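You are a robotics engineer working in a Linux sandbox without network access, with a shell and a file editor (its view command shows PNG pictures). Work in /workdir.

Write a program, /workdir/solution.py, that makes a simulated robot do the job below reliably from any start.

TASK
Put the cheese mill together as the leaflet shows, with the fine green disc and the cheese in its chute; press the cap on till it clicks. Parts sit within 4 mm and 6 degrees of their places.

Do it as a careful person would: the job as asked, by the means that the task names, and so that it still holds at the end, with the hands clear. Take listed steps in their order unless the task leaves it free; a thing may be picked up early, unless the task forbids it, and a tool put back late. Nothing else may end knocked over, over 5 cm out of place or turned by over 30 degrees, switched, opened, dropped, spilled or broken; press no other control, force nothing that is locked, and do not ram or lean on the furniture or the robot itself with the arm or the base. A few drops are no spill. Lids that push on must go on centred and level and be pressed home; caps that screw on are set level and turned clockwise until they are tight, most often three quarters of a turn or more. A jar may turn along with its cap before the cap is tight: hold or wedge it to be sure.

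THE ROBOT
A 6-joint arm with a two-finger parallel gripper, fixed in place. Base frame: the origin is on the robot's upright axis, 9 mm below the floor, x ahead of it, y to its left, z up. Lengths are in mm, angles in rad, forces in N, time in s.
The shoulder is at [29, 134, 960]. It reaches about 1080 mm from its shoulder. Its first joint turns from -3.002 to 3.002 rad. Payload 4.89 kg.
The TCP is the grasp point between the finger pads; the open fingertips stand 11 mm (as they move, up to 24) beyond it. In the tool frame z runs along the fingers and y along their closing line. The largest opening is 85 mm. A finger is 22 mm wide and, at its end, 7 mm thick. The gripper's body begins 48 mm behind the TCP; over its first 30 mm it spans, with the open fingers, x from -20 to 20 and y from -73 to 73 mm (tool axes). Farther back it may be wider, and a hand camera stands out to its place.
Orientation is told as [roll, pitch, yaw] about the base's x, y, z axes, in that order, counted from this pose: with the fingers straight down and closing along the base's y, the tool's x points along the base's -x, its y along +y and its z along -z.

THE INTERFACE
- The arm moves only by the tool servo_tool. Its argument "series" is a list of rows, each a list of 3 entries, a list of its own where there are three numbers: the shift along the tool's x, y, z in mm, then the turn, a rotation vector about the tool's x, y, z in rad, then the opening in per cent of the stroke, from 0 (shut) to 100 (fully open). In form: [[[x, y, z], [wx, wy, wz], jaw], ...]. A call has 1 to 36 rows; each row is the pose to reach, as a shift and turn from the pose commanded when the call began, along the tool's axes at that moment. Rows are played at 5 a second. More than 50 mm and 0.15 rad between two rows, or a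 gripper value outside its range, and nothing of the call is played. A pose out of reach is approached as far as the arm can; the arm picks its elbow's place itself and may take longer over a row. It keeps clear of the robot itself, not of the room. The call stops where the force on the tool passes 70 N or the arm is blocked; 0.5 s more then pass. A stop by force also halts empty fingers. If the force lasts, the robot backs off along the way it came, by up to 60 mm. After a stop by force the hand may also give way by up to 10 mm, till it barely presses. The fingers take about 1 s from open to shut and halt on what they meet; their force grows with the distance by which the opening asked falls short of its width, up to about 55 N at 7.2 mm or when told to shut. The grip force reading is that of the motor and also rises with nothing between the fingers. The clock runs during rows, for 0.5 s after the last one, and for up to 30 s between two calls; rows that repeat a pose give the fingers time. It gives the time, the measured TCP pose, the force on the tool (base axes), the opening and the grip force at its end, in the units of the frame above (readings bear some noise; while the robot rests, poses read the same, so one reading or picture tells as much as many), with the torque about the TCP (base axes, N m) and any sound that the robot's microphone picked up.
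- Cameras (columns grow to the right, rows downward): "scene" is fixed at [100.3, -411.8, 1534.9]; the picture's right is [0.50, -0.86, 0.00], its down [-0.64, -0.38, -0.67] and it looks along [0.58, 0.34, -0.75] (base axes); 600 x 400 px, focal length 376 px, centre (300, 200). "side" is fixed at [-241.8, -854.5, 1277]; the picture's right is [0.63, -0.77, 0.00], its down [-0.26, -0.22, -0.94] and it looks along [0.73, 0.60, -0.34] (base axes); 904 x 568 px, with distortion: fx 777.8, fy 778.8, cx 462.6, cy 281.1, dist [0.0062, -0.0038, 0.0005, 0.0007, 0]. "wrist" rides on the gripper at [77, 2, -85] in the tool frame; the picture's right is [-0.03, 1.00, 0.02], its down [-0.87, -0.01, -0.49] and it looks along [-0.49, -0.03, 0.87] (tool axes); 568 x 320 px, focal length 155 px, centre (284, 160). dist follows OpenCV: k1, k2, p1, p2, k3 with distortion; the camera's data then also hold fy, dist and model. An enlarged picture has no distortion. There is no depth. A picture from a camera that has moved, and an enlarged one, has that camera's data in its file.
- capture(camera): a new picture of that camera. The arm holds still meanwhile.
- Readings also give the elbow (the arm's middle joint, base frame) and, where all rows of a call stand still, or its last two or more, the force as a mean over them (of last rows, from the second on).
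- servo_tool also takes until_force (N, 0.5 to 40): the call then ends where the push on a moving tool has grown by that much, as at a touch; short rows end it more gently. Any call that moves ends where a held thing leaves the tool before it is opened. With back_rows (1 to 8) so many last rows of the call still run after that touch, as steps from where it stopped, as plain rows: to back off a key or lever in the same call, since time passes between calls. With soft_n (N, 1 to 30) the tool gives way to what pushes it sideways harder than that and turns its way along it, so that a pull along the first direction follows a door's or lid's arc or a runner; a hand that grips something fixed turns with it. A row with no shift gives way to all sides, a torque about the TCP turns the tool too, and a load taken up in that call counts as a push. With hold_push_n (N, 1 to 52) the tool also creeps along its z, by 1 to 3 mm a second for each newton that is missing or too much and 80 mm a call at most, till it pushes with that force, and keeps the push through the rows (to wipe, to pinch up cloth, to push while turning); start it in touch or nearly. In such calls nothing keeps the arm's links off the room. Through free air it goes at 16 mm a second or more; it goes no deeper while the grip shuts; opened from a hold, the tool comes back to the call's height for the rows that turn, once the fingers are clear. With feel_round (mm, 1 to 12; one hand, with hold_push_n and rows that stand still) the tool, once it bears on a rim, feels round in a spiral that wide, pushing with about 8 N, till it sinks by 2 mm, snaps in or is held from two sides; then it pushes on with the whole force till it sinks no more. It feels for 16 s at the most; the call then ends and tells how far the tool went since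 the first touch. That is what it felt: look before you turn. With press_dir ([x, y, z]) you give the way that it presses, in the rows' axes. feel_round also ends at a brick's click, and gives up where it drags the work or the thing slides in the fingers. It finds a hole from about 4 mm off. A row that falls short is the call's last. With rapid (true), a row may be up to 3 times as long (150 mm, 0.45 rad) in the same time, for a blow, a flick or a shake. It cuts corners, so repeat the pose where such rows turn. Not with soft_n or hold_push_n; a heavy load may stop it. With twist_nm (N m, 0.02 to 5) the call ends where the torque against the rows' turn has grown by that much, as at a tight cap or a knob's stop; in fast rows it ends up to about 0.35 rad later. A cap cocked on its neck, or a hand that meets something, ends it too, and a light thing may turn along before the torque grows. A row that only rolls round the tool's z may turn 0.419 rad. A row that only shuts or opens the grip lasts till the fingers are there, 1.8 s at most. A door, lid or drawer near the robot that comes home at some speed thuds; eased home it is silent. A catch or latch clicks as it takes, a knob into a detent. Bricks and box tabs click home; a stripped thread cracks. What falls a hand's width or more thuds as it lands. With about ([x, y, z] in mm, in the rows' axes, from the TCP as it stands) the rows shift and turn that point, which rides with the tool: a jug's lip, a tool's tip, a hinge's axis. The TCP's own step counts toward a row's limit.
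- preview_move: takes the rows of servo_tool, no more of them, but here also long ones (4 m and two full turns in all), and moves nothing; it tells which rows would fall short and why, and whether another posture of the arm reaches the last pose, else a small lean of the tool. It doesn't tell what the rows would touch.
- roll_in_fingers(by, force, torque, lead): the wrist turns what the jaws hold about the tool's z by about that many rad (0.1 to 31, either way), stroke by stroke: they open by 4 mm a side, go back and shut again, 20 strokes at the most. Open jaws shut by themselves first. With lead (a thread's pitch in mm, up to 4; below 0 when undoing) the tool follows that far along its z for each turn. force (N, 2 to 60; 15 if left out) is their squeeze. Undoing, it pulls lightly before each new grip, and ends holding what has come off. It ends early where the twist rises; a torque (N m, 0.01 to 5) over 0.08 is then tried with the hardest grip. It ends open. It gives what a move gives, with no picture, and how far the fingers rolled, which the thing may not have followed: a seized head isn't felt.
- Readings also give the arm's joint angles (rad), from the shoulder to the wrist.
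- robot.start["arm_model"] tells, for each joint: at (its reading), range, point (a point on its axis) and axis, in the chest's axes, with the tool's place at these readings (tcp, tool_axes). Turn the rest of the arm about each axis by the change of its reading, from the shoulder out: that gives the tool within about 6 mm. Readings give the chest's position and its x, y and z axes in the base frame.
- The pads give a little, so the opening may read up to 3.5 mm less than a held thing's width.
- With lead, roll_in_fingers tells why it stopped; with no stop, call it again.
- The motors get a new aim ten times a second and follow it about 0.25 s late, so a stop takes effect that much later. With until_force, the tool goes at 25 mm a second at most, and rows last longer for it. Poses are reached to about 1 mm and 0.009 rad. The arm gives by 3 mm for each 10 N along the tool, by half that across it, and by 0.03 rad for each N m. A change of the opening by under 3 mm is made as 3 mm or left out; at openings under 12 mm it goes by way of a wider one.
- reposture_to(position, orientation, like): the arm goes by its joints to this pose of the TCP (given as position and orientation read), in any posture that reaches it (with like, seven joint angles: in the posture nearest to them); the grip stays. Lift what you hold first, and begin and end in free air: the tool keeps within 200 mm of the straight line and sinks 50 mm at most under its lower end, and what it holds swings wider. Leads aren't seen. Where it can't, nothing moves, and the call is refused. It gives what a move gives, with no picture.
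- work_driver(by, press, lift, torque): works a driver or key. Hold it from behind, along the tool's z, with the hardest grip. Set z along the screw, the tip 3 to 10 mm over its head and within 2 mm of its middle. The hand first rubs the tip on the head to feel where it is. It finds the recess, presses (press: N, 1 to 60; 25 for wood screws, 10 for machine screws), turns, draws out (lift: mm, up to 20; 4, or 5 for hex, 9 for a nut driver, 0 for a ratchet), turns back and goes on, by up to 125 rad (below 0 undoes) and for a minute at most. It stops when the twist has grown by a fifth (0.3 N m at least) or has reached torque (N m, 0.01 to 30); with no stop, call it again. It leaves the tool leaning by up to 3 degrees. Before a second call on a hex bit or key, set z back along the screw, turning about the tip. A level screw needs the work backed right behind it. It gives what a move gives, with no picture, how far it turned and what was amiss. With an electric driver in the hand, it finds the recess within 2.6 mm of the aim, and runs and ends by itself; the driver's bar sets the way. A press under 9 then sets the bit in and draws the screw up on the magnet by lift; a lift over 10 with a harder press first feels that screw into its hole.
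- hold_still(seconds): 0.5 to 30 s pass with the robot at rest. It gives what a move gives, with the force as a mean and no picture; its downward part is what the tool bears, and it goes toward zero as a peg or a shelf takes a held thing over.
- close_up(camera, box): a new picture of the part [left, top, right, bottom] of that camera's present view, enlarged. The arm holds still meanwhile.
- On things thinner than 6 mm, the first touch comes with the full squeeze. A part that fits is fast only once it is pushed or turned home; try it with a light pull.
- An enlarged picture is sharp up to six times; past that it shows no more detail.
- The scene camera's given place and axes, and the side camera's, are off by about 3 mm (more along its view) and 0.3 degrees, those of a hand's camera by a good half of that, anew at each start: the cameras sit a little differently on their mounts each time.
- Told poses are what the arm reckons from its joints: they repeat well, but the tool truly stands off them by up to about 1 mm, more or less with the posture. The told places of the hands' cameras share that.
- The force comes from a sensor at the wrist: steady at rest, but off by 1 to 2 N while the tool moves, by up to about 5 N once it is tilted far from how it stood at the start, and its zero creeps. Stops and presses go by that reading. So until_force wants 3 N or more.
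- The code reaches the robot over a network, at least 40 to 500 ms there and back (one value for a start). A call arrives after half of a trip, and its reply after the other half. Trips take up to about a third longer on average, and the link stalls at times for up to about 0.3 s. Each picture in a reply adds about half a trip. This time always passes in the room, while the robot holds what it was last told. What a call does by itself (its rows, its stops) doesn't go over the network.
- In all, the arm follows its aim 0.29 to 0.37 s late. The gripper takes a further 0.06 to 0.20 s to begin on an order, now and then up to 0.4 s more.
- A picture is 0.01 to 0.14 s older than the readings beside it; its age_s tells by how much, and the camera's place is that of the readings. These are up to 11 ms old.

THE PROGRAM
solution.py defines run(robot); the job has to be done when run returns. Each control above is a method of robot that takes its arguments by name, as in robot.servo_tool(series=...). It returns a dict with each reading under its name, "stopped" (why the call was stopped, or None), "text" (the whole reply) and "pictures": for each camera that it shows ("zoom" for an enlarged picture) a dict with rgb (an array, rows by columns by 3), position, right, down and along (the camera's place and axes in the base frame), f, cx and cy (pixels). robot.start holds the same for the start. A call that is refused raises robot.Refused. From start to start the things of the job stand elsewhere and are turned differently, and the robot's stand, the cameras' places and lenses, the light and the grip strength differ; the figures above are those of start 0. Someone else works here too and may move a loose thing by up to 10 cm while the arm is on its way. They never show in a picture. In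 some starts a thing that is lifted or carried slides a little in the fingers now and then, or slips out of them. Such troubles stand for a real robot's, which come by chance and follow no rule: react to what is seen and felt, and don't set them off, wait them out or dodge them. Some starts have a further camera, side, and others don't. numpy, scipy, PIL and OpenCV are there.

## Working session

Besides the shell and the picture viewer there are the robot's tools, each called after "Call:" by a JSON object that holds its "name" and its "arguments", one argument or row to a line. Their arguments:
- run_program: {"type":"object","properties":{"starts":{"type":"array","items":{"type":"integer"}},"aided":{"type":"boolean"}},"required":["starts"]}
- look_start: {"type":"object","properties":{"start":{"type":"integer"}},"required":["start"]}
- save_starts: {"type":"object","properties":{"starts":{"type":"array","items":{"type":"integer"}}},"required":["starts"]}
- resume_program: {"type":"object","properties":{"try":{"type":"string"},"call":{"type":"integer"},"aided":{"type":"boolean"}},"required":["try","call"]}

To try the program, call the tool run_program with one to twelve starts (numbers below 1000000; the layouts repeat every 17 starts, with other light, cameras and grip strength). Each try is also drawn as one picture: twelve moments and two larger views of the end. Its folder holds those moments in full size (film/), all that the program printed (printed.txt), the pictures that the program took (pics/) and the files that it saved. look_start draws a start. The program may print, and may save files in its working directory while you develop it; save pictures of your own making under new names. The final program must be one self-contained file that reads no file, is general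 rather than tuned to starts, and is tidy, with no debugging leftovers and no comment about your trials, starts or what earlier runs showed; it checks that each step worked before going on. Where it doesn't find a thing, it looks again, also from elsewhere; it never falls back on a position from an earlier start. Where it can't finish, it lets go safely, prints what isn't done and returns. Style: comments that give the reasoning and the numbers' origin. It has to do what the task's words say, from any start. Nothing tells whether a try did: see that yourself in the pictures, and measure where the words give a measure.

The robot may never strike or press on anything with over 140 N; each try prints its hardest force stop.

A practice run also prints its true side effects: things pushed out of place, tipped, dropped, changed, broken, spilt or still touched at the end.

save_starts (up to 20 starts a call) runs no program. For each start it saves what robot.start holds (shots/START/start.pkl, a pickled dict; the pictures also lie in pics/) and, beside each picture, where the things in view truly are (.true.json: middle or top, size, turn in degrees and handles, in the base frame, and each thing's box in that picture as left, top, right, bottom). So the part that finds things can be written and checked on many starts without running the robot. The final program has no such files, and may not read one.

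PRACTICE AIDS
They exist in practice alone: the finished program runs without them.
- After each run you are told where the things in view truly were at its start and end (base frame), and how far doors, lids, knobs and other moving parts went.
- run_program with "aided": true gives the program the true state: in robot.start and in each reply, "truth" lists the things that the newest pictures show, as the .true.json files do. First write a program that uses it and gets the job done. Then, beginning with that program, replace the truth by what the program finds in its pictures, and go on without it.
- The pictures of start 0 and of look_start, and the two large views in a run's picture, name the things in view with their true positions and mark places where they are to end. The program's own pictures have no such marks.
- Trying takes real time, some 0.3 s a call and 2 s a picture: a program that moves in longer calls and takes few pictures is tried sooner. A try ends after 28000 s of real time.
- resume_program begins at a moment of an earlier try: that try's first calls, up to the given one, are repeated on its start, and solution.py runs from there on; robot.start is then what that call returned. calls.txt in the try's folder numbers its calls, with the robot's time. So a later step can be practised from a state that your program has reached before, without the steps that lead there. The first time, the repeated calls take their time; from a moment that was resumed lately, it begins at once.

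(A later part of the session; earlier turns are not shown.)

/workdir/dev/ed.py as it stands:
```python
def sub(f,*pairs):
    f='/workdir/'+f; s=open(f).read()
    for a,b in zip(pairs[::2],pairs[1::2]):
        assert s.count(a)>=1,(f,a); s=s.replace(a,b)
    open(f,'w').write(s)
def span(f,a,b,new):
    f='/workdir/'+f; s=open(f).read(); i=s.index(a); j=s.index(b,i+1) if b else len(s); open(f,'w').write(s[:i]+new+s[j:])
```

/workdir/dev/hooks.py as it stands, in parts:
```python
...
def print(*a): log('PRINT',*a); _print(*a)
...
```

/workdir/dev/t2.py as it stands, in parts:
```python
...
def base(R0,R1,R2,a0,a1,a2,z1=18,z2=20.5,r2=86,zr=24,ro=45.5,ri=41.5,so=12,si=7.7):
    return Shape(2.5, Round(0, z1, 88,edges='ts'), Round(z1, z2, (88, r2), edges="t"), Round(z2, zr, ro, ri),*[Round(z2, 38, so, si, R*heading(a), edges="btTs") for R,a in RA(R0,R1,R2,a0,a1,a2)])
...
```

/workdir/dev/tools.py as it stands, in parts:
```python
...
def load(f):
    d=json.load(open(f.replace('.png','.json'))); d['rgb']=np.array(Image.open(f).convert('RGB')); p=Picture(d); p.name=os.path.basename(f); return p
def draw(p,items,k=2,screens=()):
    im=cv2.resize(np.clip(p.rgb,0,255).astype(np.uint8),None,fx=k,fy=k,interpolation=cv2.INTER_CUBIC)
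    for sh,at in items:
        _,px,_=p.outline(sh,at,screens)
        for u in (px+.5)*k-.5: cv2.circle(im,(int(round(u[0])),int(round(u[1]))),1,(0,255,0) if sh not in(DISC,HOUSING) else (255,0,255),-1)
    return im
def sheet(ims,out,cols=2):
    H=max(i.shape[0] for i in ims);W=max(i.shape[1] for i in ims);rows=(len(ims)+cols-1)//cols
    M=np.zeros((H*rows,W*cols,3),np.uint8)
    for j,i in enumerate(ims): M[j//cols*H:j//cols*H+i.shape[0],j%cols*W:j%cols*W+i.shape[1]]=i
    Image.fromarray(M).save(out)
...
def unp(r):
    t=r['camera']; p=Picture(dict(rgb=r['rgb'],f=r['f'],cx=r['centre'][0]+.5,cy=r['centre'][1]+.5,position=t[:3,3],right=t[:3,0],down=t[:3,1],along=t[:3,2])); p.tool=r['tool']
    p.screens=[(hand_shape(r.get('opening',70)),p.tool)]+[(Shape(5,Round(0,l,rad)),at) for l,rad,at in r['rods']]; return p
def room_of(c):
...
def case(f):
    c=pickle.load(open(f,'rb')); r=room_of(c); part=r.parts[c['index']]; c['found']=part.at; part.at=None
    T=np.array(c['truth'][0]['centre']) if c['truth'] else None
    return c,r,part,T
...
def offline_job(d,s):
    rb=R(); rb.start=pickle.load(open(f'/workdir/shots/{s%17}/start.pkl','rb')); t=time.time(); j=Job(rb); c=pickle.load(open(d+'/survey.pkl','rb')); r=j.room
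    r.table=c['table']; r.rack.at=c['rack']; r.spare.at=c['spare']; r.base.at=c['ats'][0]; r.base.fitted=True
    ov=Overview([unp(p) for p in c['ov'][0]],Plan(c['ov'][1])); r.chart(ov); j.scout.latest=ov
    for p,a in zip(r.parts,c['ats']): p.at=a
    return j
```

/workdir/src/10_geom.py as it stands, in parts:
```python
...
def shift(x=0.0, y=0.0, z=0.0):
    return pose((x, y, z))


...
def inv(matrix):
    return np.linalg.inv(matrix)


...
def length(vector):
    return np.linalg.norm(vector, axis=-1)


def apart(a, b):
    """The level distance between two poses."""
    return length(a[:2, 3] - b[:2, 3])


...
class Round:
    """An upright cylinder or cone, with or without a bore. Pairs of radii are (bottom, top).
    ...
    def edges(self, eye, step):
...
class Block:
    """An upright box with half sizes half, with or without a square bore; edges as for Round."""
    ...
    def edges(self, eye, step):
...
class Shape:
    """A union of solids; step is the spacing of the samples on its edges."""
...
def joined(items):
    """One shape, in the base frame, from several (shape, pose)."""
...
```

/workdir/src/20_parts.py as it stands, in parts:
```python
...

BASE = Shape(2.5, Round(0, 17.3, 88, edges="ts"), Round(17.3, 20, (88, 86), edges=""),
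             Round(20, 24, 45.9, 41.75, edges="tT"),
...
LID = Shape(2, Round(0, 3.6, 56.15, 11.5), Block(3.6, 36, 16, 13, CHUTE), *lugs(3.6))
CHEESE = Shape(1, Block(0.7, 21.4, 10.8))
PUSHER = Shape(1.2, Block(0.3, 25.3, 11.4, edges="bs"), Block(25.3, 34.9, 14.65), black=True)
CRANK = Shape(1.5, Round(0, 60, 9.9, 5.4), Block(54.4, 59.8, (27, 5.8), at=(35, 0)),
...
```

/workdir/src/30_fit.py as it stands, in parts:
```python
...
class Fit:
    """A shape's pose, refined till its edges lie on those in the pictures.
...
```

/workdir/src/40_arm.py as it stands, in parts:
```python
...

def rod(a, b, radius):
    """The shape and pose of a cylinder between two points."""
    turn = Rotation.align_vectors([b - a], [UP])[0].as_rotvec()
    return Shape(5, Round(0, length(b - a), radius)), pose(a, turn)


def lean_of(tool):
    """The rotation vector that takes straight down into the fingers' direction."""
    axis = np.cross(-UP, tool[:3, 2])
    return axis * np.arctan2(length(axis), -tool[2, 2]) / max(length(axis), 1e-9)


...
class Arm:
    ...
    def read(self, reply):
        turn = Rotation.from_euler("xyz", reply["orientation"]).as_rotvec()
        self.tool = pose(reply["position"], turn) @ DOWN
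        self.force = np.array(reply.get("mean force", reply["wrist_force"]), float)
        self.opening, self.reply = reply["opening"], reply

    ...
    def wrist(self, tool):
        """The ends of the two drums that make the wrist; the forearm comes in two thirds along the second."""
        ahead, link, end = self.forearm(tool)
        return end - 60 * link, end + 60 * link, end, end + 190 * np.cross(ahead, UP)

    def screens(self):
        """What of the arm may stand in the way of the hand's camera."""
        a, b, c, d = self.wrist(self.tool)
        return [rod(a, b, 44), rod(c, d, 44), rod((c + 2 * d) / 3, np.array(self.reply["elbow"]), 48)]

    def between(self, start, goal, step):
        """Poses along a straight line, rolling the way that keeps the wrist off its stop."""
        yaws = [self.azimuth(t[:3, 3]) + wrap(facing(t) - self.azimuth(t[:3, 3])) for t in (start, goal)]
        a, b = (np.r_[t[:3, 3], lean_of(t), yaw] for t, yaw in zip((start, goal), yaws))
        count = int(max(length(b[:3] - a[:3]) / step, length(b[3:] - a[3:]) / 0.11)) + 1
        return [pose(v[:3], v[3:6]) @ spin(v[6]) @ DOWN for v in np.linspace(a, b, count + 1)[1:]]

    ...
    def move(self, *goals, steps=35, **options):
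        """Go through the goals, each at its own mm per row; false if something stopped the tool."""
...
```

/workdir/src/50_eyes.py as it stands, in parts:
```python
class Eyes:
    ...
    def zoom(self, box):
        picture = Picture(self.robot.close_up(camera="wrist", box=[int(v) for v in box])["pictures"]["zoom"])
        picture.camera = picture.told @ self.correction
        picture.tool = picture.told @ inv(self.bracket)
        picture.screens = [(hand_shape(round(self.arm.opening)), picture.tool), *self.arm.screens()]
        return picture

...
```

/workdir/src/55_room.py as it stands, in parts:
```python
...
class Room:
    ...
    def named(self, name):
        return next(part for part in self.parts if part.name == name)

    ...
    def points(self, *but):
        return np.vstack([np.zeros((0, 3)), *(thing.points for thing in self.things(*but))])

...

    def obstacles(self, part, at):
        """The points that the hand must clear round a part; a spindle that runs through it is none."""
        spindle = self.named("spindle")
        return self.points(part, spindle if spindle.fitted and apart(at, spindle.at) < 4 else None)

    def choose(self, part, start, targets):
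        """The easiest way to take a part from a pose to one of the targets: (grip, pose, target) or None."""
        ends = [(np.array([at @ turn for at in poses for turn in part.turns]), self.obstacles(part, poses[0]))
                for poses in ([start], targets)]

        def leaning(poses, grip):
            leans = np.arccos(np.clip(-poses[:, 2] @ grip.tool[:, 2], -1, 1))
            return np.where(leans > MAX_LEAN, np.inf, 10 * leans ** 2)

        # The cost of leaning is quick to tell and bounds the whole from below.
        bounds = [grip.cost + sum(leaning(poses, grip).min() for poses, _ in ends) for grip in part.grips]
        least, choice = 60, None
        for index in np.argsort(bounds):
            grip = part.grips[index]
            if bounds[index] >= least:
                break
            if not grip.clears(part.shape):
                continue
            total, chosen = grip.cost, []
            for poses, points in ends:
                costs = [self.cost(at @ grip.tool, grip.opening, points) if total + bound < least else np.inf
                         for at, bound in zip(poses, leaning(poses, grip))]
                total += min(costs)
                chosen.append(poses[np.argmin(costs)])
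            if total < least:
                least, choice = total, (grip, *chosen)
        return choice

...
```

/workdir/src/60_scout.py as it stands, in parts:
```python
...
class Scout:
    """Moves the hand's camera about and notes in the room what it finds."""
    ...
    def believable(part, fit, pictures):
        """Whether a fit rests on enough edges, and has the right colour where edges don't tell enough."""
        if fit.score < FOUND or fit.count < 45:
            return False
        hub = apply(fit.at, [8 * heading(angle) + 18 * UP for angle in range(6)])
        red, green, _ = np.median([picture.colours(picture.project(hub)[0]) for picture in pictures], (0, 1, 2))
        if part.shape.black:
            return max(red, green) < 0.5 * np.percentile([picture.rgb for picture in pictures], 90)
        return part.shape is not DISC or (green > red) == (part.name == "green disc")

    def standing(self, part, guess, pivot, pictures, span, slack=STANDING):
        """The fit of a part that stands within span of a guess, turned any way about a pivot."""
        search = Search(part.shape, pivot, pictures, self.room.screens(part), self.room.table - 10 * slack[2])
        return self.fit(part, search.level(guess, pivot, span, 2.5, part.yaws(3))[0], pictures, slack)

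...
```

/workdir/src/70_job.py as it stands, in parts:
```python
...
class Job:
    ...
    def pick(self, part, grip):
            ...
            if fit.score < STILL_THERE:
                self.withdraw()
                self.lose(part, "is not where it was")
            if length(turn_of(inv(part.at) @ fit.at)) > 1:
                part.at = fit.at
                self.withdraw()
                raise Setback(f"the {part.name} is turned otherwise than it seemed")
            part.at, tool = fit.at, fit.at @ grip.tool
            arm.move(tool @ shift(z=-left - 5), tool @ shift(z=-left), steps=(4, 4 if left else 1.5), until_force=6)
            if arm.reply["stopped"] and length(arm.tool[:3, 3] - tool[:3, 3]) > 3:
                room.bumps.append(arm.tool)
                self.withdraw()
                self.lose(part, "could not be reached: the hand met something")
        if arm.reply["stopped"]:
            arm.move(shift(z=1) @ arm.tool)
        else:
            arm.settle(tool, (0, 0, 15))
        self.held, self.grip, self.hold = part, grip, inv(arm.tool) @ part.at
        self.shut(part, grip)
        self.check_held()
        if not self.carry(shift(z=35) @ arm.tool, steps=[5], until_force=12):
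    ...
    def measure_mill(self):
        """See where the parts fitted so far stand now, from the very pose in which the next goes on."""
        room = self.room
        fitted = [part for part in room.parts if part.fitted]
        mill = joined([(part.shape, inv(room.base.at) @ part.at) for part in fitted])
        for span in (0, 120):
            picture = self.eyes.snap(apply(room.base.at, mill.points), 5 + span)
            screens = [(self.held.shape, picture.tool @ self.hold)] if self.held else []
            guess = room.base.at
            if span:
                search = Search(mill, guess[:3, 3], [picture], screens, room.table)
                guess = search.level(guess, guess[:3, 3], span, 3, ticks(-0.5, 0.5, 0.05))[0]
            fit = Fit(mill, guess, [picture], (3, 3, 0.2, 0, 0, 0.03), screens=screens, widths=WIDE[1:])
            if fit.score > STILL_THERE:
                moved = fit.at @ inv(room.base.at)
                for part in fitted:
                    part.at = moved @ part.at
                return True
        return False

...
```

```bash
cd /workdir; cat > dev/t_push.py <<'E'
exec(open('/workdir/dev/tools.py').read())
from scipy.optimize import minimize
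G=[]
for f in sorted(glob.glob('/workdir/runs/013_start10/case098.pkl')+glob.glob('/workdir/runs/016_start*/case*.pkl')):
    c=pickle.load(open(f,'rb'))
    if c['index']!=10: continue
    c,r,part,T=case(f); s=Scout(None,None,None,r)
    hs=[h for h in c['hunts'] if length(h[0].mean(0)-T)<8]; places,ps=hs[0 if '013' in f else -1]; ps=[unp(p) for p in ps]
    fit=s.standing(part,shift(T[0],T[1],r.table),T,ps,4); print(f,fit.score,len(ps)); G.append((ps,fit.at))
def rounded(z0,z1,h,c):
    return [Block(z0,z1,h-c),Block(z0+c,z1-c,(h,h-c)),Block(z0+c,z1-c,(h-c,h))]
def ev(sh):
    fs=[Fit(sh,at,ps,(2,2,1,.01,.01,.1)) for ps,at in G]; return np.array([f.score for f in fs]),fs
print('old',ev(PUSHER)[0])
for c in (.6,1.0,1.4,1.8):
  for h in (14.8,15,15.2):
    for sh_,z in ((11.2,.3),(11.5,.3),(11.8,0)):
        sh=Shape(1.2,Block(z,25.3,sh_,edges='bs'),*rounded(25,35,h,c),black=True); sc,fs=ev(sh); print(c,h,sh_,sc,sc.mean().round(3),fs[0].count)
j=offline_job('/workdir/runs/016_start19',19); ims=[]
for p in j.scout.latest.pictures:
    a,b,c,d=j.arm.wrist(p.tool); p.screens=[]; ims.append(draw(p,[rod(a,b,44),rod(c,d,44)],1))
sheet(ims,'/workdir/pics/t.png')
E
python3 dev/t_push.py
```

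```text
/workdir/runs/013_start10/case098.pkl 0.7765780961788059 3
/workdir/runs/016_start22/case085.pkl 0.800378823004172 3
/workdir/runs/016_start30/case085.pkl 0.8539538149196074 3
old [0.777 0.803 0.854]
0.6 14.8 11.2 [0.787 0.81  0.866] 0.821 401
0.6 14.8 11.5 [0.754 0.764 0.842] 0.787 422
0.6 14.8 11.8 [0.733 0.691 0.743] 0.722 422
0.6 15 11.2 [0.707 0.719 0.804] 0.743 407
0.6 15 11.5 [0.665 0.65  0.745] 0.687 409
0.6 15 11.8 [0.663 0.607 0.692] 0.654 414
0.6 15.2 11.2 [0.622 0.645 0.729] 0.665 406
0.6 15.2 11.5 [0.586 0.569 0.661] 0.605 410
0.6 15.2 11.8 [0.586 0.559 0.643] 0.596 411
1.0 14.8 11.2 [0.846 0.869 0.921] 0.879 416
1.0 14.8 11.5 [0.816 0.838 0.91 ] 0.854 421
1.0 14.8 11.8 [0.78  0.759 0.809] 0.783 419
1.0 15 11.2 [0.772 0.783 0.856] 0.804 398
1.0 15 11.5 [0.726 0.731 0.826] 0.761 403
1.0 15 11.8 [0.715 0.666 0.733] 0.705 397
1.0 15.2 11.2 [0.675 0.699 0.767] 0.714 396
1.0 15.2 11.5 [0.629 0.618 0.706] 0.651 398
1.0 15.2 11.8 [0.629 0.597 0.66 ] 0.629 397
1.4 14.8 11.2 [0.851 0.87  0.901] 0.874 421
1.4 14.8 11.5 [0.832 0.855 0.9  ] 0.862 411
1.4 14.8 11.8 [0.782 0.773 0.807] 0.787 410
1.4 15 11.2 [0.819 0.823 0.883] 0.841 424
1.4 15 11.5 [0.786 0.799 0.867] 0.817 425
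1.4 15 11.8 [0.749 0.715 0.769] 0.745 421
1.4 15.2 11.2 [0.724 0.746 0.803] 0.758 409
1.4 15.2 11.5 [0.679 0.684 0.768] 0.71 414
1.4 15.2 11.8 [0.654 0.631 0.683] 0.656 413
1.8 14.8 11.2 [0.82  0.829 0.854] 0.834 434
1.8 14.8 11.5 [0.807 0.823 0.859] 0.83 407
1.8 14.8 11.8 [0.751 0.753 0.789] 0.765 408
1.8 15 11.2 [0.835 0.83  0.867] 0.844 426
1.8 15 11.5 [0.808 0.818 0.86 ] 0.829 426
1.8 15 11.8 [0.767 0.737 0.768] 0.758 423
1.8 15.2 11.2 [0.774 0.776 0.82 ] 0.79 425
1.8 15.2 11.5 [0.728 0.737 0.794] 0.753 408
1.8 15.2 11.8 [0.703 0.663 0.698] 0.688 405
```

View /workdir/pics/t.png

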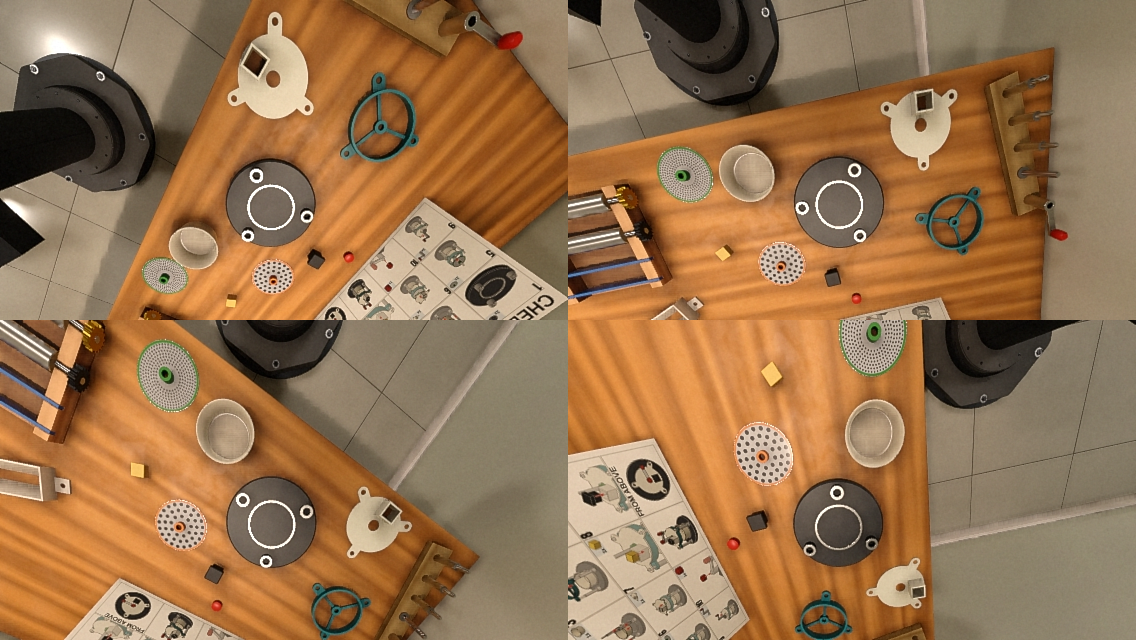

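```bash
cd /workdir; python3 - <<'E'
exec(open('/workdir/dev/ed.py').read())
span('dev/t_push.py','for c in (.6',None,'''for h,c in((14.7,1),(14.8,1.2)):
  for z,sh_,c2 in ((0.3,11.2,0),(0.3,11.0,0),(0,11.4,.6),(0,11.6,1),(0,11.8,1.2),(.3,11.8,1.2),(.3,11.4,.6),(.3,11.8,1.5)):
        sh=Shape(1.2,*(rounded(z,28,sh_,c2) if c2 else [Block(z,28,sh_)]),*rounded(25,35,h,c),black=True); sc,fs=ev(sh); print(h,c,z,sh_,c2,sc,sc.mean().round(3),fs[0].count)
''')
span('src/40_arm.py','def rod(','def lean_of(','')
span('src/40_arm.py','    def screens(','    def between(','')
sub('src/40_arm.py','"""The ends of the two drums that make the wrist; the forearm comes in two thirds along the second."""','"""The ends of the two drums that make the wrist."""')
sub('src/50_eyes.py',', *self.arm.screens()]',']')
sub('dev/tools.py',"+[(Shape(5,Round(0,l,rad)),at) for l,rad,at in r['rods']]","")
E
python3 dev/t_push.py
```

```text
/workdir/runs/013_start10/case098.pkl 0.7765780961788059 3
/workdir/runs/016_start22/case085.pkl 0.800378823004172 3
/workdir/runs/016_start30/case085.pkl 0.8539538149196074 3
old [0.777 0.803 0.854]
14.7 1 0.3 11.2 0 [0.857 0.885 0.928] 0.89 409
14.7 1 0.3 11.0 0 [0.83  0.82  0.882] 0.844 427
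14.7 1 0 11.4 0.6 [0.857 0.9   0.943] 0.9 435
14.7 1 0 11.6 1 [0.855 0.898 0.937] 0.897 410
14.7 1 0 11.8 1.2 [0.835 0.878 0.917] 0.877 406
14.7 1 0.3 11.8 1.2 [0.836 0.881 0.918] 0.878 407
14.7 1 0.3 11.4 0.6 [0.856 0.892 0.94 ] 0.896 434
14.7 1 0.3 11.8 1.5 [0.83  0.884 0.906] 0.873 410
14.8 1.2 0.3 11.2 0 [0.85  0.874 0.916] 0.88 417
14.8 1.2 0.3 11.0 0 [0.829 0.812 0.868] 0.836 421
14.8 1.2 0 11.4 0.6 [0.851 0.89  0.926] 0.889 445
14.8 1.2 0 11.6 1 [0.848 0.887 0.92 ] 0.885 431
14.8 1.2 0 11.8 1.2 [0.828 0.867 0.9  ] 0.865 413
14.8 1.2 0.3 11.8 1.2 [0.829 0.872 0.901] 0.867 413
14.8 1.2 0.3 11.4 0.6 [0.849 0.88  0.923] 0.884 445
14.8 1.2 0.3 11.8 1.5 [0.824 0.872 0.888] 0.861 415
```

```bash
cd /workdir; python3 - <<'E'
exec(open('/workdir/dev/ed.py').read())
span('src/20_parts.py','PUSHER = ','CRANK = ','PUSHER = Shape(1.2, *bevelled(0, 28, 11.5, 0.7), *bevelled(25, 35, 14.75, 1), black=True)\n')
sub('src/20_parts.py','BASE = Shape(','''def bevelled(z0, z1, half, bevel):
    """Three boxes that have the outline of one with bevelled edges."""
    return [Block(z0, z1, half - bevel), Block(z0 + bevel, z1 - bevel, (half, half - bevel)),
            Block(z0 + bevel, z1 - bevel, (half - bevel, half))]


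BASE = Shape(''')
sub('src/60_scout.py','''            return max(red, green) < 0.5 * np.percentile([picture.rgb for picture in pictures], 90)
''','''            # A mere outline fits more easily by chance.
            return fit.score > 0.72 and red < np.percentile([picture.rgb[..., 0] for picture in pictures], 75)
''')
span('src/55_room.py','    def obstacles(','    def choose(','''    def obstacles(self, part, at):
        """The points that the hand must clear round a part; the spindle runs between fingers on a hub."""
        spindle = self.named("spindle")
        between = spindle.fitted and part.shape is not LID and apart(at, spindle.at) < 4
        return self.points(part, spindle if between else None)

''')
sub('src/70_job.py','''            arm.move(tool @ shift(z=-left - 5), tool @ shift(z=-left), steps=(4, 4 if left else 1.5), until_force=6)
            if arm.reply["stopped"] and length(arm.tool[:3, 3] - tool[:3, 3]) > 3:
''','''            goal = tool @ shift(z=-left)
            arm.move(goal @ shift(z=-5), goal, steps=(4, 4 if left else 1.5), until_force=6)
            if length((arm.tool - goal)[:3, 3]) > 3:
''','could not be reached: the hand met something','could not be reached',
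'''        mill = joined([(part.shape, inv(room.base.at) @ part.at) for part in fitted])
''','''        mill = joined([(part.shape, inv(room.base.at) @ part.at) for part in fitted if part.guide != "lid"])
''','''            screens = [(self.held.shape, picture.tool @ self.hold)] if self.held else []
''','''            # What sits in the chute has too much play to go by.
            screens = [(part.shape, part.at) for part in fitted if part.guide == "lid"]
            screens.append((self.held.shape, picture.tool @ self.hold))
''')
E
dev/build.sh dev/hooks.py
```

```text
(no output)
```

Call:
{"name": "run_program", "arguments": {
  "starts": [18,34,24,41,43,36,21,33],
  "aided": true
}}

```text
start 18: the program ran to its end; ended at 1290 s after 553 calls; force stops 0; side effects: none; picture: runs/018_start18/film.png
truly, at the start (base frame, mm): cheese mill base middle [624.0, -304.0, 762.0], turned -140.0 degrees; mill leg middle [819.0, -36.0, 807.0], turned 103.0 degrees; mill leg middle [852.0, -71.0, 807.0], turned 17.0 degrees; mill leg middle [885.0, -106.0, 807.0], turned 131.0 degrees; catch cup middle [387.0, -238.0, 767.0], turned -131.0 degrees; mill housing middle [685.0, -77.0, 754.0], turned -166.0 degrees; mill spindle middle [918.0, -141.0, 803.0], turned -131.0 degrees; fine shredding disc middle [301.0, -361.0, 752.0], turned 141.0 degrees; mill lid middle [802.0, -220.0, 761.0], turned -124.0 degrees; cheese cube middle [362.0, -471.0, 754.0], turned 80.0 degrees; cheese pusher middle [451.0, -358.0, 761.0], turned 125.0 degrees; mill crank middle [976.0, -204.0, 808.0], turned -47.0 degrees; spindle cap middle [436.0, -594.0, 752.0], turned -48.0 degrees
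truly, at the end (base frame, mm): cheese mill base middle [624.0, -304.0, 762.0], turned -140.0 degrees; mill leg middle [669.0, -358.0, 823.0], turned 70.0 degrees; mill leg middle [646.0, -237.0, 823.0], turned -17.0 degrees; mill leg middle [555.0, -314.0, 823.0], turned 74.0 degrees; catch cup middle [624.0, -304.0, 787.0], turned -141.0 degrees; mill housing middle [632.0, -313.0, 859.0], turned -140.0 degrees; mill spindle middle [624.0, -304.0, 898.0], turned -178.0 degrees; fine shredding disc middle [624.0, -305.0, 873.0], turned 179.0 degrees; mill lid middle [632.0, -314.0, 888.0], turned -140.0 degrees; cheese cube middle [602.0, -281.0, 877.0], turned 131.0 degrees; cheese pusher middle [603.0, -280.0, 906.0], turned 131.0 degrees; mill crank middle [603.0, -322.0, 925.0], turned -140.0 degrees; spindle cap middle [624.0, -304.0, 951.0], turned -8.0 degrees; cheese mill leaflet middle [834.0, -463.0, 874.0], turned -143.0 degrees; coarse shredding disc middle [530.0, -483.0, 752.0], turned -176.0 degrees
Setback: the cup is not in the fingers.
The cheese mill is put together, and its cap has clicked.

start 34: the program ran to its end; ended at 1107 s after 551 calls; force stops 0; side effects: none; picture: runs/018_start34/film.png
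truly, at the start (base frame, mm): cheese mill base middle [682.0, -121.0, 768.0], turned -119.0 degrees; mill leg middle [783.0, 249.0, 812.0], turned 174.0 degrees; mill leg middle [817.0, 215.0, 812.0], turned -95.0 degrees; mill leg middle [850.0, 181.0, 812.0], turned 127.0 degrees; catch cup middle [499.0, -175.0, 773.0], turned -124.0 degrees; mill housing middle [830.0, -3.0, 760.0], turned 68.0 degrees; mill spindle middle [884.0, 147.0, 809.0], turned 166.0 degrees; fine shredding disc middle [430.0, -290.0, 758.0], turned -105.0 degrees; mill lid middle [722.0, 132.0, 767.0], turned 138.0 degrees; cheese cube middle [642.0, -426.0, 760.0], turned 2.0 degrees; cheese pusher middle [886.0, -197.0, 767.0], turned -167.0 degrees; mill crank middle [943.0, 86.0, 814.0], turned -46.0 degrees; spindle cap middle [659.0, -476.0, 757.0], turned 63.0 degrees; idler roller middle [358.0, -514.0, 782.0], turned 156.0 degrees; scraper strip middle [405.0, -542.0, 773.0], turned -114.0 degrees; drive roller middle [296.0, -497.0, 782.0], turned 156.0 degrees
truly, at the end (base frame, mm): cheese mill base middle [682.0, -121.0, 768.0], turned -119.0 degrees; mill leg middle [743.0, -155.0, 828.0], turned 41.0 degrees; mill leg middle [679.0, -50.0, 828.0], turned 161.0 degrees; mill leg middle [620.0, -154.0, 828.0], turned 98.0 degrees; catch cup middle [682.0, -121.0, 793.0], turned -108.0 degrees; mill housing middle [692.0, -126.0, 865.0], turned -119.0 degrees; mill spindle middle [681.0, -120.0, 904.0], turned 140.0 degrees; fine shredding disc middle [682.0, -120.0, 879.0], turned -74.0 degrees; mill lid middle [692.0, -126.0, 894.0], turned -119.0 degrees; cheese cube middle [651.0, -104.0, 883.0], turned 61.0 degrees; cheese pusher middle [653.0, -105.0, 912.0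], turned 151.0 degrees; mill crank middle [668.0, -144.0, 931.0], turned -119.0 degrees; spindle cap middle [681.0, -120.0, 957.0], turned 78.0 degrees; coarse shredding disc middle [659.0, -285.0, 758.0], turned -132.0 degrees
The cheese mill is put together, and its cap has clicked.

start 24: the program ran to its end; ended at 1173 s after 536 calls; force stops 0; side effects: none; picture: runs/018_start24/film.png
truly, at the start (base frame, mm): cheese mill base middle [485.0, -345.0, 757.0], turned -140.0 degrees; mill leg middle [700.0, -64.0, 801.0], turned -145.0 degrees; mill leg middle [724.0, -105.0, 801.0], turned 173.0 degrees; mill leg middle [747.0, -147.0, 801.0], turned -47.0 degrees; catch cup middle [266.0, -313.0, 762.0], turned -167.0 degrees; mill housing middle [591.0, -118.0, 749.0], turned 94.0 degrees; mill spindle middle [771.0, -189.0, 798.0], turned 129.0 degrees; fine shredding disc middle [188.0, -397.0, 747.0], turned -163.0 degrees; mill lid middle [676.0, -325.0, 756.0], turned -138.0 degrees; cheese cube middle [215.0, -516.0, 749.0], turned 39.0 degrees; cheese pusher middle [399.0, -209.0, 756.0], turned -67.0 degrees; mill crank middle [813.0, -263.0, 803.0], turned -61.0 degrees; spindle cap middle [517.0, -189.0, 746.0], turned 18.0 degrees; parts block middle [749.0, -151.0, 764.0], turned -60.0 degrees
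truly, at the end (base frame, mm): cheese mill base middle [484.0, -345.0, 757.0], turned -140.0 degrees; mill leg middle [529.0, -399.0, 817.0], turned -165.0 degrees; mill leg middle [506.0, -279.0, 817.0], turned 153.0 degrees; mill leg middle [415.0, -355.0, 817.0], turned -80.0 degrees; catch cup middle [484.0, -347.0, 782.0], turned -141.0 degrees; mill housing middle [493.0, -354.0, 853.0], turned -140.0 degrees; mill spindle middle [484.0, -345.0, 893.0], turned 110.0 degrees; fine shredding disc middle [485.0, -345.0, 868.0], turned -118.0 degrees; mill lid middle [491.0, -354.0, 882.0], turned -140.0 degrees; cheese cube middle [463.0, -320.0, 871.0], turned 44.0 degrees; cheese pusher middle [462.0, -321.0, 900.0], turned -50.0 degrees; mill crank middle [463.0, -362.0, 920.0], turned -140.0 degrees; spindle cap middle [484.0, -345.0, 946.0], turned 12.0 degrees; coarse shredding disc middle [405.0, -499.0, 747.0], turned 178.0 degrees; cheese mill leaflet middle [525.0, -644.0, 875.0], turned -148.0 degrees
The cheese mill is put together, and its cap has clicked.

start 41: the program ran to its end; ended at 1192 s after 585 calls; force stops 0; side effects: none; picture: runs/018_start41/film.png
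truly, at the start (base frame, mm): cheese mill base middle [485.0, -345.0, 757.0], turned -140.0 degrees; mill leg middle [700.0, -64.0, 801.0], turned -145.0 degrees; mill leg middle [724.0, -105.0, 801.0], turned 173.0 degrees; mill leg middle [747.0, -147.0, 801.0], turned -47.0 degrees; catch cup middle [266.0, -313.0, 762.0], turned -167.0 degrees; mill housing middle [591.0, -118.0, 749.0], turned 94.0 degrees; mill spindle middle [771.0, -189.0, 798.0], turned 129.0 degrees; fine shredding disc middle [188.0, -397.0, 747.0], turned -163.0 degrees; mill lid middle [676.0, -325.0, 756.0], turned -138.0 degrees; cheese cube middle [215.0, -516.0, 749.0], turned 39.0 degrees; cheese pusher middle [399.0, -209.0, 756.0], turned -67.0 degrees; mill crank middle [813.0, -263.0, 803.0], turned -61.0 degrees; spindle cap middle [517.0, -189.0, 746.0], turned 18.0 degrees; parts block middle [749.0, -151.0, 764.0], turned -60.0 degrees
truly, at the end (base frame, mm): cheese mill base middle [485.0, -345.0, 757.0], turned -140.0 degrees; mill leg middle [416.0, -355.0, 817.0], turned 165.0 degrees; mill leg middle [530.0, -399.0, 817.0], turned 154.0 degrees; mill leg middle [506.0, -278.0, 817.0], turned -65.0 degrees; catch cup middle [485.0, -346.0, 782.0], turned -142.0 degrees; mill housing middle [493.0, -354.0, 853.0], turned -140.0 degrees; mill spindle middle [485.0, -345.0, 892.0], turned 110.0 degrees; fine shredding disc middle [485.0, -346.0, 867.0], turned -118.0 degrees; mill lid middle [492.0, -354.0, 882.0], turned -140.0 degrees; cheese cube middle [463.0, -322.0, 871.0], turned 40.0 degrees; cheese pusher middle [464.0, -320.0, 900.0], turned -50.0 degrees; mill crank middle [464.0, -363.0, 920.0], turned -141.0 degrees; spindle cap middle [485.0, -345.0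, 946.0], turned 13.0 degrees; coarse shredding disc middle [405.0, -499.0, 747.0], turned 178.0 degrees; cheese mill leaflet middle [525.0, -644.0, 875.0], turned -148.0 degrees
Setback: the cheese does not sit on its seat.
The cheese mill is put together, and its cap has clicked.

start 43: the program ran to its end; ended at 1138 s after 572 calls; force stops 0; side effects: none; picture: runs/018_start43/film.png
truly, at the start (base frame, mm): cheese mill base middle [581.0, -531.0, 757.0], turned 142.0 degrees; mill leg middle [731.0, -193.0, 802.0], turned 12.0 degrees; mill leg middle [765.0, -227.0, 802.0], turned 34.0 degrees; mill leg middle [800.0, -260.0, 802.0], turned -171.0 degrees; catch cup middle [751.0, -413.0, 762.0], turned -21.0 degrees; mill housing middle [568.0, -324.0, 749.0], turned -62.0 degrees; mill spindle middle [834.0, -294.0, 798.0], turned -88.0 degrees; fine shredding disc middle [235.0, -525.0, 747.0], turned -66.0 degrees; mill lid middle [429.0, -412.0, 756.0], turned -144.0 degrees; cheese cube middle [366.0, -708.0, 749.0], turned 93.0 degrees; cheese pusher middle [265.0, -626.0, 756.0], turned -124.0 degrees; mill crank middle [895.0, -353.0, 803.0], turned -45.0 degrees; spindle cap middle [333.0, -624.0, 747.0], turned 84.0 degrees; parts block middle [803.0, -263.0, 764.0], turned -44.0 degrees
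truly, at the end (base frame, mm): cheese mill base middle [581.0, -531.0, 757.0], turned 142.0 degrees; mill leg middle [537.0, -585.0, 818.0], turned -27.0 degrees; mill leg middle [650.0, -538.0, 818.0], turned 10.0 degrees; mill leg middle [557.0, -465.0, 818.0], turned 151.0 degrees; catch cup middle [581.0, -531.0, 782.0], turned -30.0 degrees; mill housing middle [573.0, -540.0, 854.0], turned 142.0 degrees; mill spindle middle [581.0, -530.0, 893.0], turned -141.0 degrees; fine shredding disc middle [581.0, -531.0, 868.0], turned -31.0 degrees; mill lid middle [573.0, -540.0, 883.0], turned 142.0 degrees; cheese cube middle [602.0, -505.0, 872.0], turned 50.0 degrees; cheese pusher middle [601.0, -505.0, 901.0], turned -128.0 degrees; mill crank middle [560.0, -513.0, 920.0], turned 140.0 degrees; spindle cap middle [581.0, -530.0, 946.0], turned 105.0 degrees; cheese mill leaflet middle [696.0, -764.0, 881.0], turned -152.0 degrees; coarse shredding disc middle [455.0, -667.0, 747.0], turned -152.0 degrees
Setback: the cheese does not sit on its seat.
The cheese mill is put together, and its cap has clicked.

start 36: the program ran to its end; ended at 1089 s after 539 calls; force stops 0; side effects: none; picture: runs/018_start36/film.png
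truly, at the start (base frame, mm): cheese mill base middle [602.0, -359.0, 751.0], turned -127.0 degrees; mill leg middle [820.0, -84.0, 796.0], turned -2.0 degrees; mill leg middle [853.0, -119.0, 796.0], turned 81.0 degrees; mill leg middle [885.0, -155.0, 796.0], turned -167.0 degrees; catch cup middle [431.0, -356.0, 757.0], turned -163.0 degrees; mill housing middle [847.0, -328.0, 743.0], turned -135.0 degrees; mill spindle middle [918.0, -190.0, 792.0], turned -76.0 degrees; fine shredding disc middle [312.0, -400.0, 741.0], turned 32.0 degrees; mill lid middle [706.0, -187.0, 750.0], turned -151.0 degrees; cheese cube middle [409.0, -526.0, 743.0], turned 52.0 degrees; cheese pusher middle [635.0, -508.0, 750.0], turned -148.0 degrees; mill crank middle [975.0, -253.0, 797.0], turned -48.0 degrees; spindle cap middle [703.0, -547.0, 741.0], turned -158.0 degrees; idler roller middle [178.0, -570.0, 765.0], turned 120.0 degrees; scraper strip middle [199.0, -619.0, 756.0], turned -150.0 degrees; drive roller middle [140.0, -520.0, 765.0], turned 120.0 degrees
truly, at the end (base frame, mm): cheese mill base middle [602.0, -359.0, 751.0], turned -127.0 degrees; mill leg middle [657.0, -402.0, 812.0], turned -21.0 degrees; mill leg middle [608.0, -289.0, 812.0], turned 61.0 degrees; mill leg middle [536.0, -384.0, 812.0], turned 143.0 degrees; catch cup middle [602.0, -360.0, 777.0], turned -140.0 degrees; mill housing middle [611.0, -367.0, 848.0], turned -127.0 degrees; mill spindle middle [602.0, -359.0, 887.0], turned -128.0 degrees; fine shredding disc middle [602.0, -360.0, 862.0], turned 59.0 degrees; mill lid middle [611.0, -367.0, 877.0], turned -127.0 degrees; cheese cube middle [573.0, -340.0, 866.0], turned 53.0 degrees; cheese pusher middle [575.0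, -341.0, 895.0], turned 143.0 degrees; mill crank middle [585.0, -381.0, 915.0], turned -128.0 degrees; spindle cap middle [601.0, -359.0, 940.0], turned -165.0 degrees; coarse shredding disc middle [525.0, -520.0, 741.0], turned -118.0 degrees
The cheese mill is put together, and its cap has clicked.

start 21: the program ran to its end; ended at 1324 s after 528 calls; force stops 0; side effects: none; picture: runs/018_start21/film.png
truly, at the start (base frame, mm): cheese mill base middle [678.0, 17.0, 765.0], turned -139.0 degrees; mill leg middle [805.0, 328.0, 809.0], turned -145.0 degrees; mill leg middle [843.0, 299.0, 809.0], turned 176.0 degrees; mill leg middle [882.0, 271.0, 809.0], turned 84.0 degrees; catch cup middle [558.0, -89.0, 770.0], turned -133.0 degrees; mill housing middle [916.0, 101.0, 757.0], turned -107.0 degrees; mill spindle middle [921.0, 243.0, 806.0], turned 35.0 degrees; fine shredding disc middle [485.0, -181.0, 755.0], turned -102.0 degrees; mill lid middle [740.0, 182.0, 764.0], turned -129.0 degrees; cheese cube middle [675.0, -278.0, 757.0], turned -93.0 degrees; cheese pusher middle [830.0, -60.0, 764.0], turned -94.0 degrees; mill crank middle [989.0, 192.0, 811.0], turned -36.0 degrees; spindle cap middle [624.0, -130.0, 754.0], turned -6.0 degrees; idler roller middle [416.0, -416.0, 777.0], turned 166.0 degrees; drive roller middle [357.0, -410.0, 777.0], turned 166.0 degrees; scraper strip middle [463.0, -435.0, 768.0], turned -104.0 degrees
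truly, at the end (base frame, mm): cheese mill base middle [678.0, 17.0, 765.0], turned -139.0 degrees; mill leg middle [724.0, -36.0, 825.0], turned -172.0 degrees; mill leg middle [698.0, 84.0, 825.0], turned 163.0 degrees; mill leg middle [609.0, 5.0, 825.0], turned 56.0 degrees; catch cup middle [678.0, 17.0, 790.0], turned -121.0 degrees; mill housing middle [687.0, 7.0, 862.0], turned -139.0 degrees; mill spindle middle [679.0, 16.0, 901.0], turned -1.0 degrees; fine shredding disc middle [680.0, 16.0, 876.0], turned -77.0 degrees; mill lid middle [686.0, 7.0, 891.0], turned -139.0 degrees; cheese cube middle [658.0, 40.0, 880.0], turned -140.0 degrees; cheese pusher middle [658.0, 40.0, 908.0], turned -49.0 degrees; mill crank middle [659.0, -2.0, 928.0], turned -138.0 degrees; spindle cap middle [679.0, 16.0, 954.0], turned 6.0 degrees; coarse shredding disc middle [753.0, -170.0, 755.0], turned -134.0 degrees
The cheese mill is put together, and its cap has clicked.

start 33: the program ran to its end; ended at 1785 s after 793 calls; force stops 0; side effects: none; picture: runs/018_start33/film.png
truly, at the start (base frame, mm): cheese mill base middle [641.0, -137.0, 752.0], turned -114.0 degrees; mill leg middle [827.0, 194.0, 797.0], turned -8.0 degrees; mill leg middle [851.0, 153.0, 797.0], turned -1.0 degrees; mill leg middle [875.0, 111.0, 797.0], turned 58.0 degrees; catch cup middle [438.0, -92.0, 757.0], turned -130.0 degrees; mill housing middle [673.0, 122.0, 744.0], turned -138.0 degrees; mill spindle middle [899.0, 70.0, 793.0], turned -85.0 degrees; fine shredding disc middle [355.0, -217.0, 742.0], turned -153.0 degrees; mill lid middle [799.0, 25.0, 751.0], turned -121.0 degrees; cheese cube middle [479.0, -254.0, 744.0], turned -28.0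 degrees; cheese pusher middle [546.0, 21.0, 751.0], turned -33.0 degrees; mill crank middle [942.0, -4.0, 798.0], turned -60.0 degrees; spindle cap middle [433.0, -331.0, 742.0], turned -101.0 degrees; coarse shredding disc middle [553.0, -308.0, 742.0], turned -107.0 degrees; feed hopper middle [416.0, -503.0, 750.0], turned -133.0 degrees; scraper strip middle [298.0, -507.0, 757.0], turned -124.0 degrees
truly, at the end (base frame, mm): cheese mill base middle [641.0, -138.0, 752.0], turned -114.0 degrees; mill leg middle [705.0, -166.0, 813.0], turned -47.0 degrees; mill leg middle [631.0, -68.0, 813.0], turned -102.0 degrees; mill leg middle [583.0, -177.0, 813.0], turned 32.0 degrees; catch cup middle [641.0, -138.0, 777.0], turned -123.0 degrees; mill housing middle [653.0, -143.0, 849.0], turned -114.0 degrees; mill spindle middle [642.0, -139.0, 888.0], turned -106.0 degrees; fine shredding disc middle [642.0, -139.0, 863.0], turned -117.0 degrees; mill lid middle [653.0, -143.0, 878.0], turned -114.0 degrees; cheese cube middle [614.0, -125.0, 867.0], turned -24.0 degrees; cheese pusher middle [612.0, -126.0, 896.0], turned -24.0 degrees; mill crank middle [631.0, -164.0, 915.0], turned -114.0 degrees; spindle cap middle [642.0, -139.0, 941.0], turned -52.0 degrees; coarse shredding disc middle [553.0, -308.0, 742.0], turned -107.0 degrees; cheese mill leaflet middle [914.0, -283.0, 875.0], turned -135.0 degrees
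Setback: the cap is not where it was.
Setback: no click was heard from the cap.
Setback: no click was heard from the cap.
Setback: no click was heard from the cap.
Setback: no click was heard from the cap.
Setback: no click was heard from the cap.
Setback: no click was heard from the cap.
Setback: no click was heard from the cap.
Setback: no click was heard from the cap.
Setback: no click was heard from the cap.
Not finished: a step has failed ten times. Not fitted: nothing. Cap clicked: no.
```

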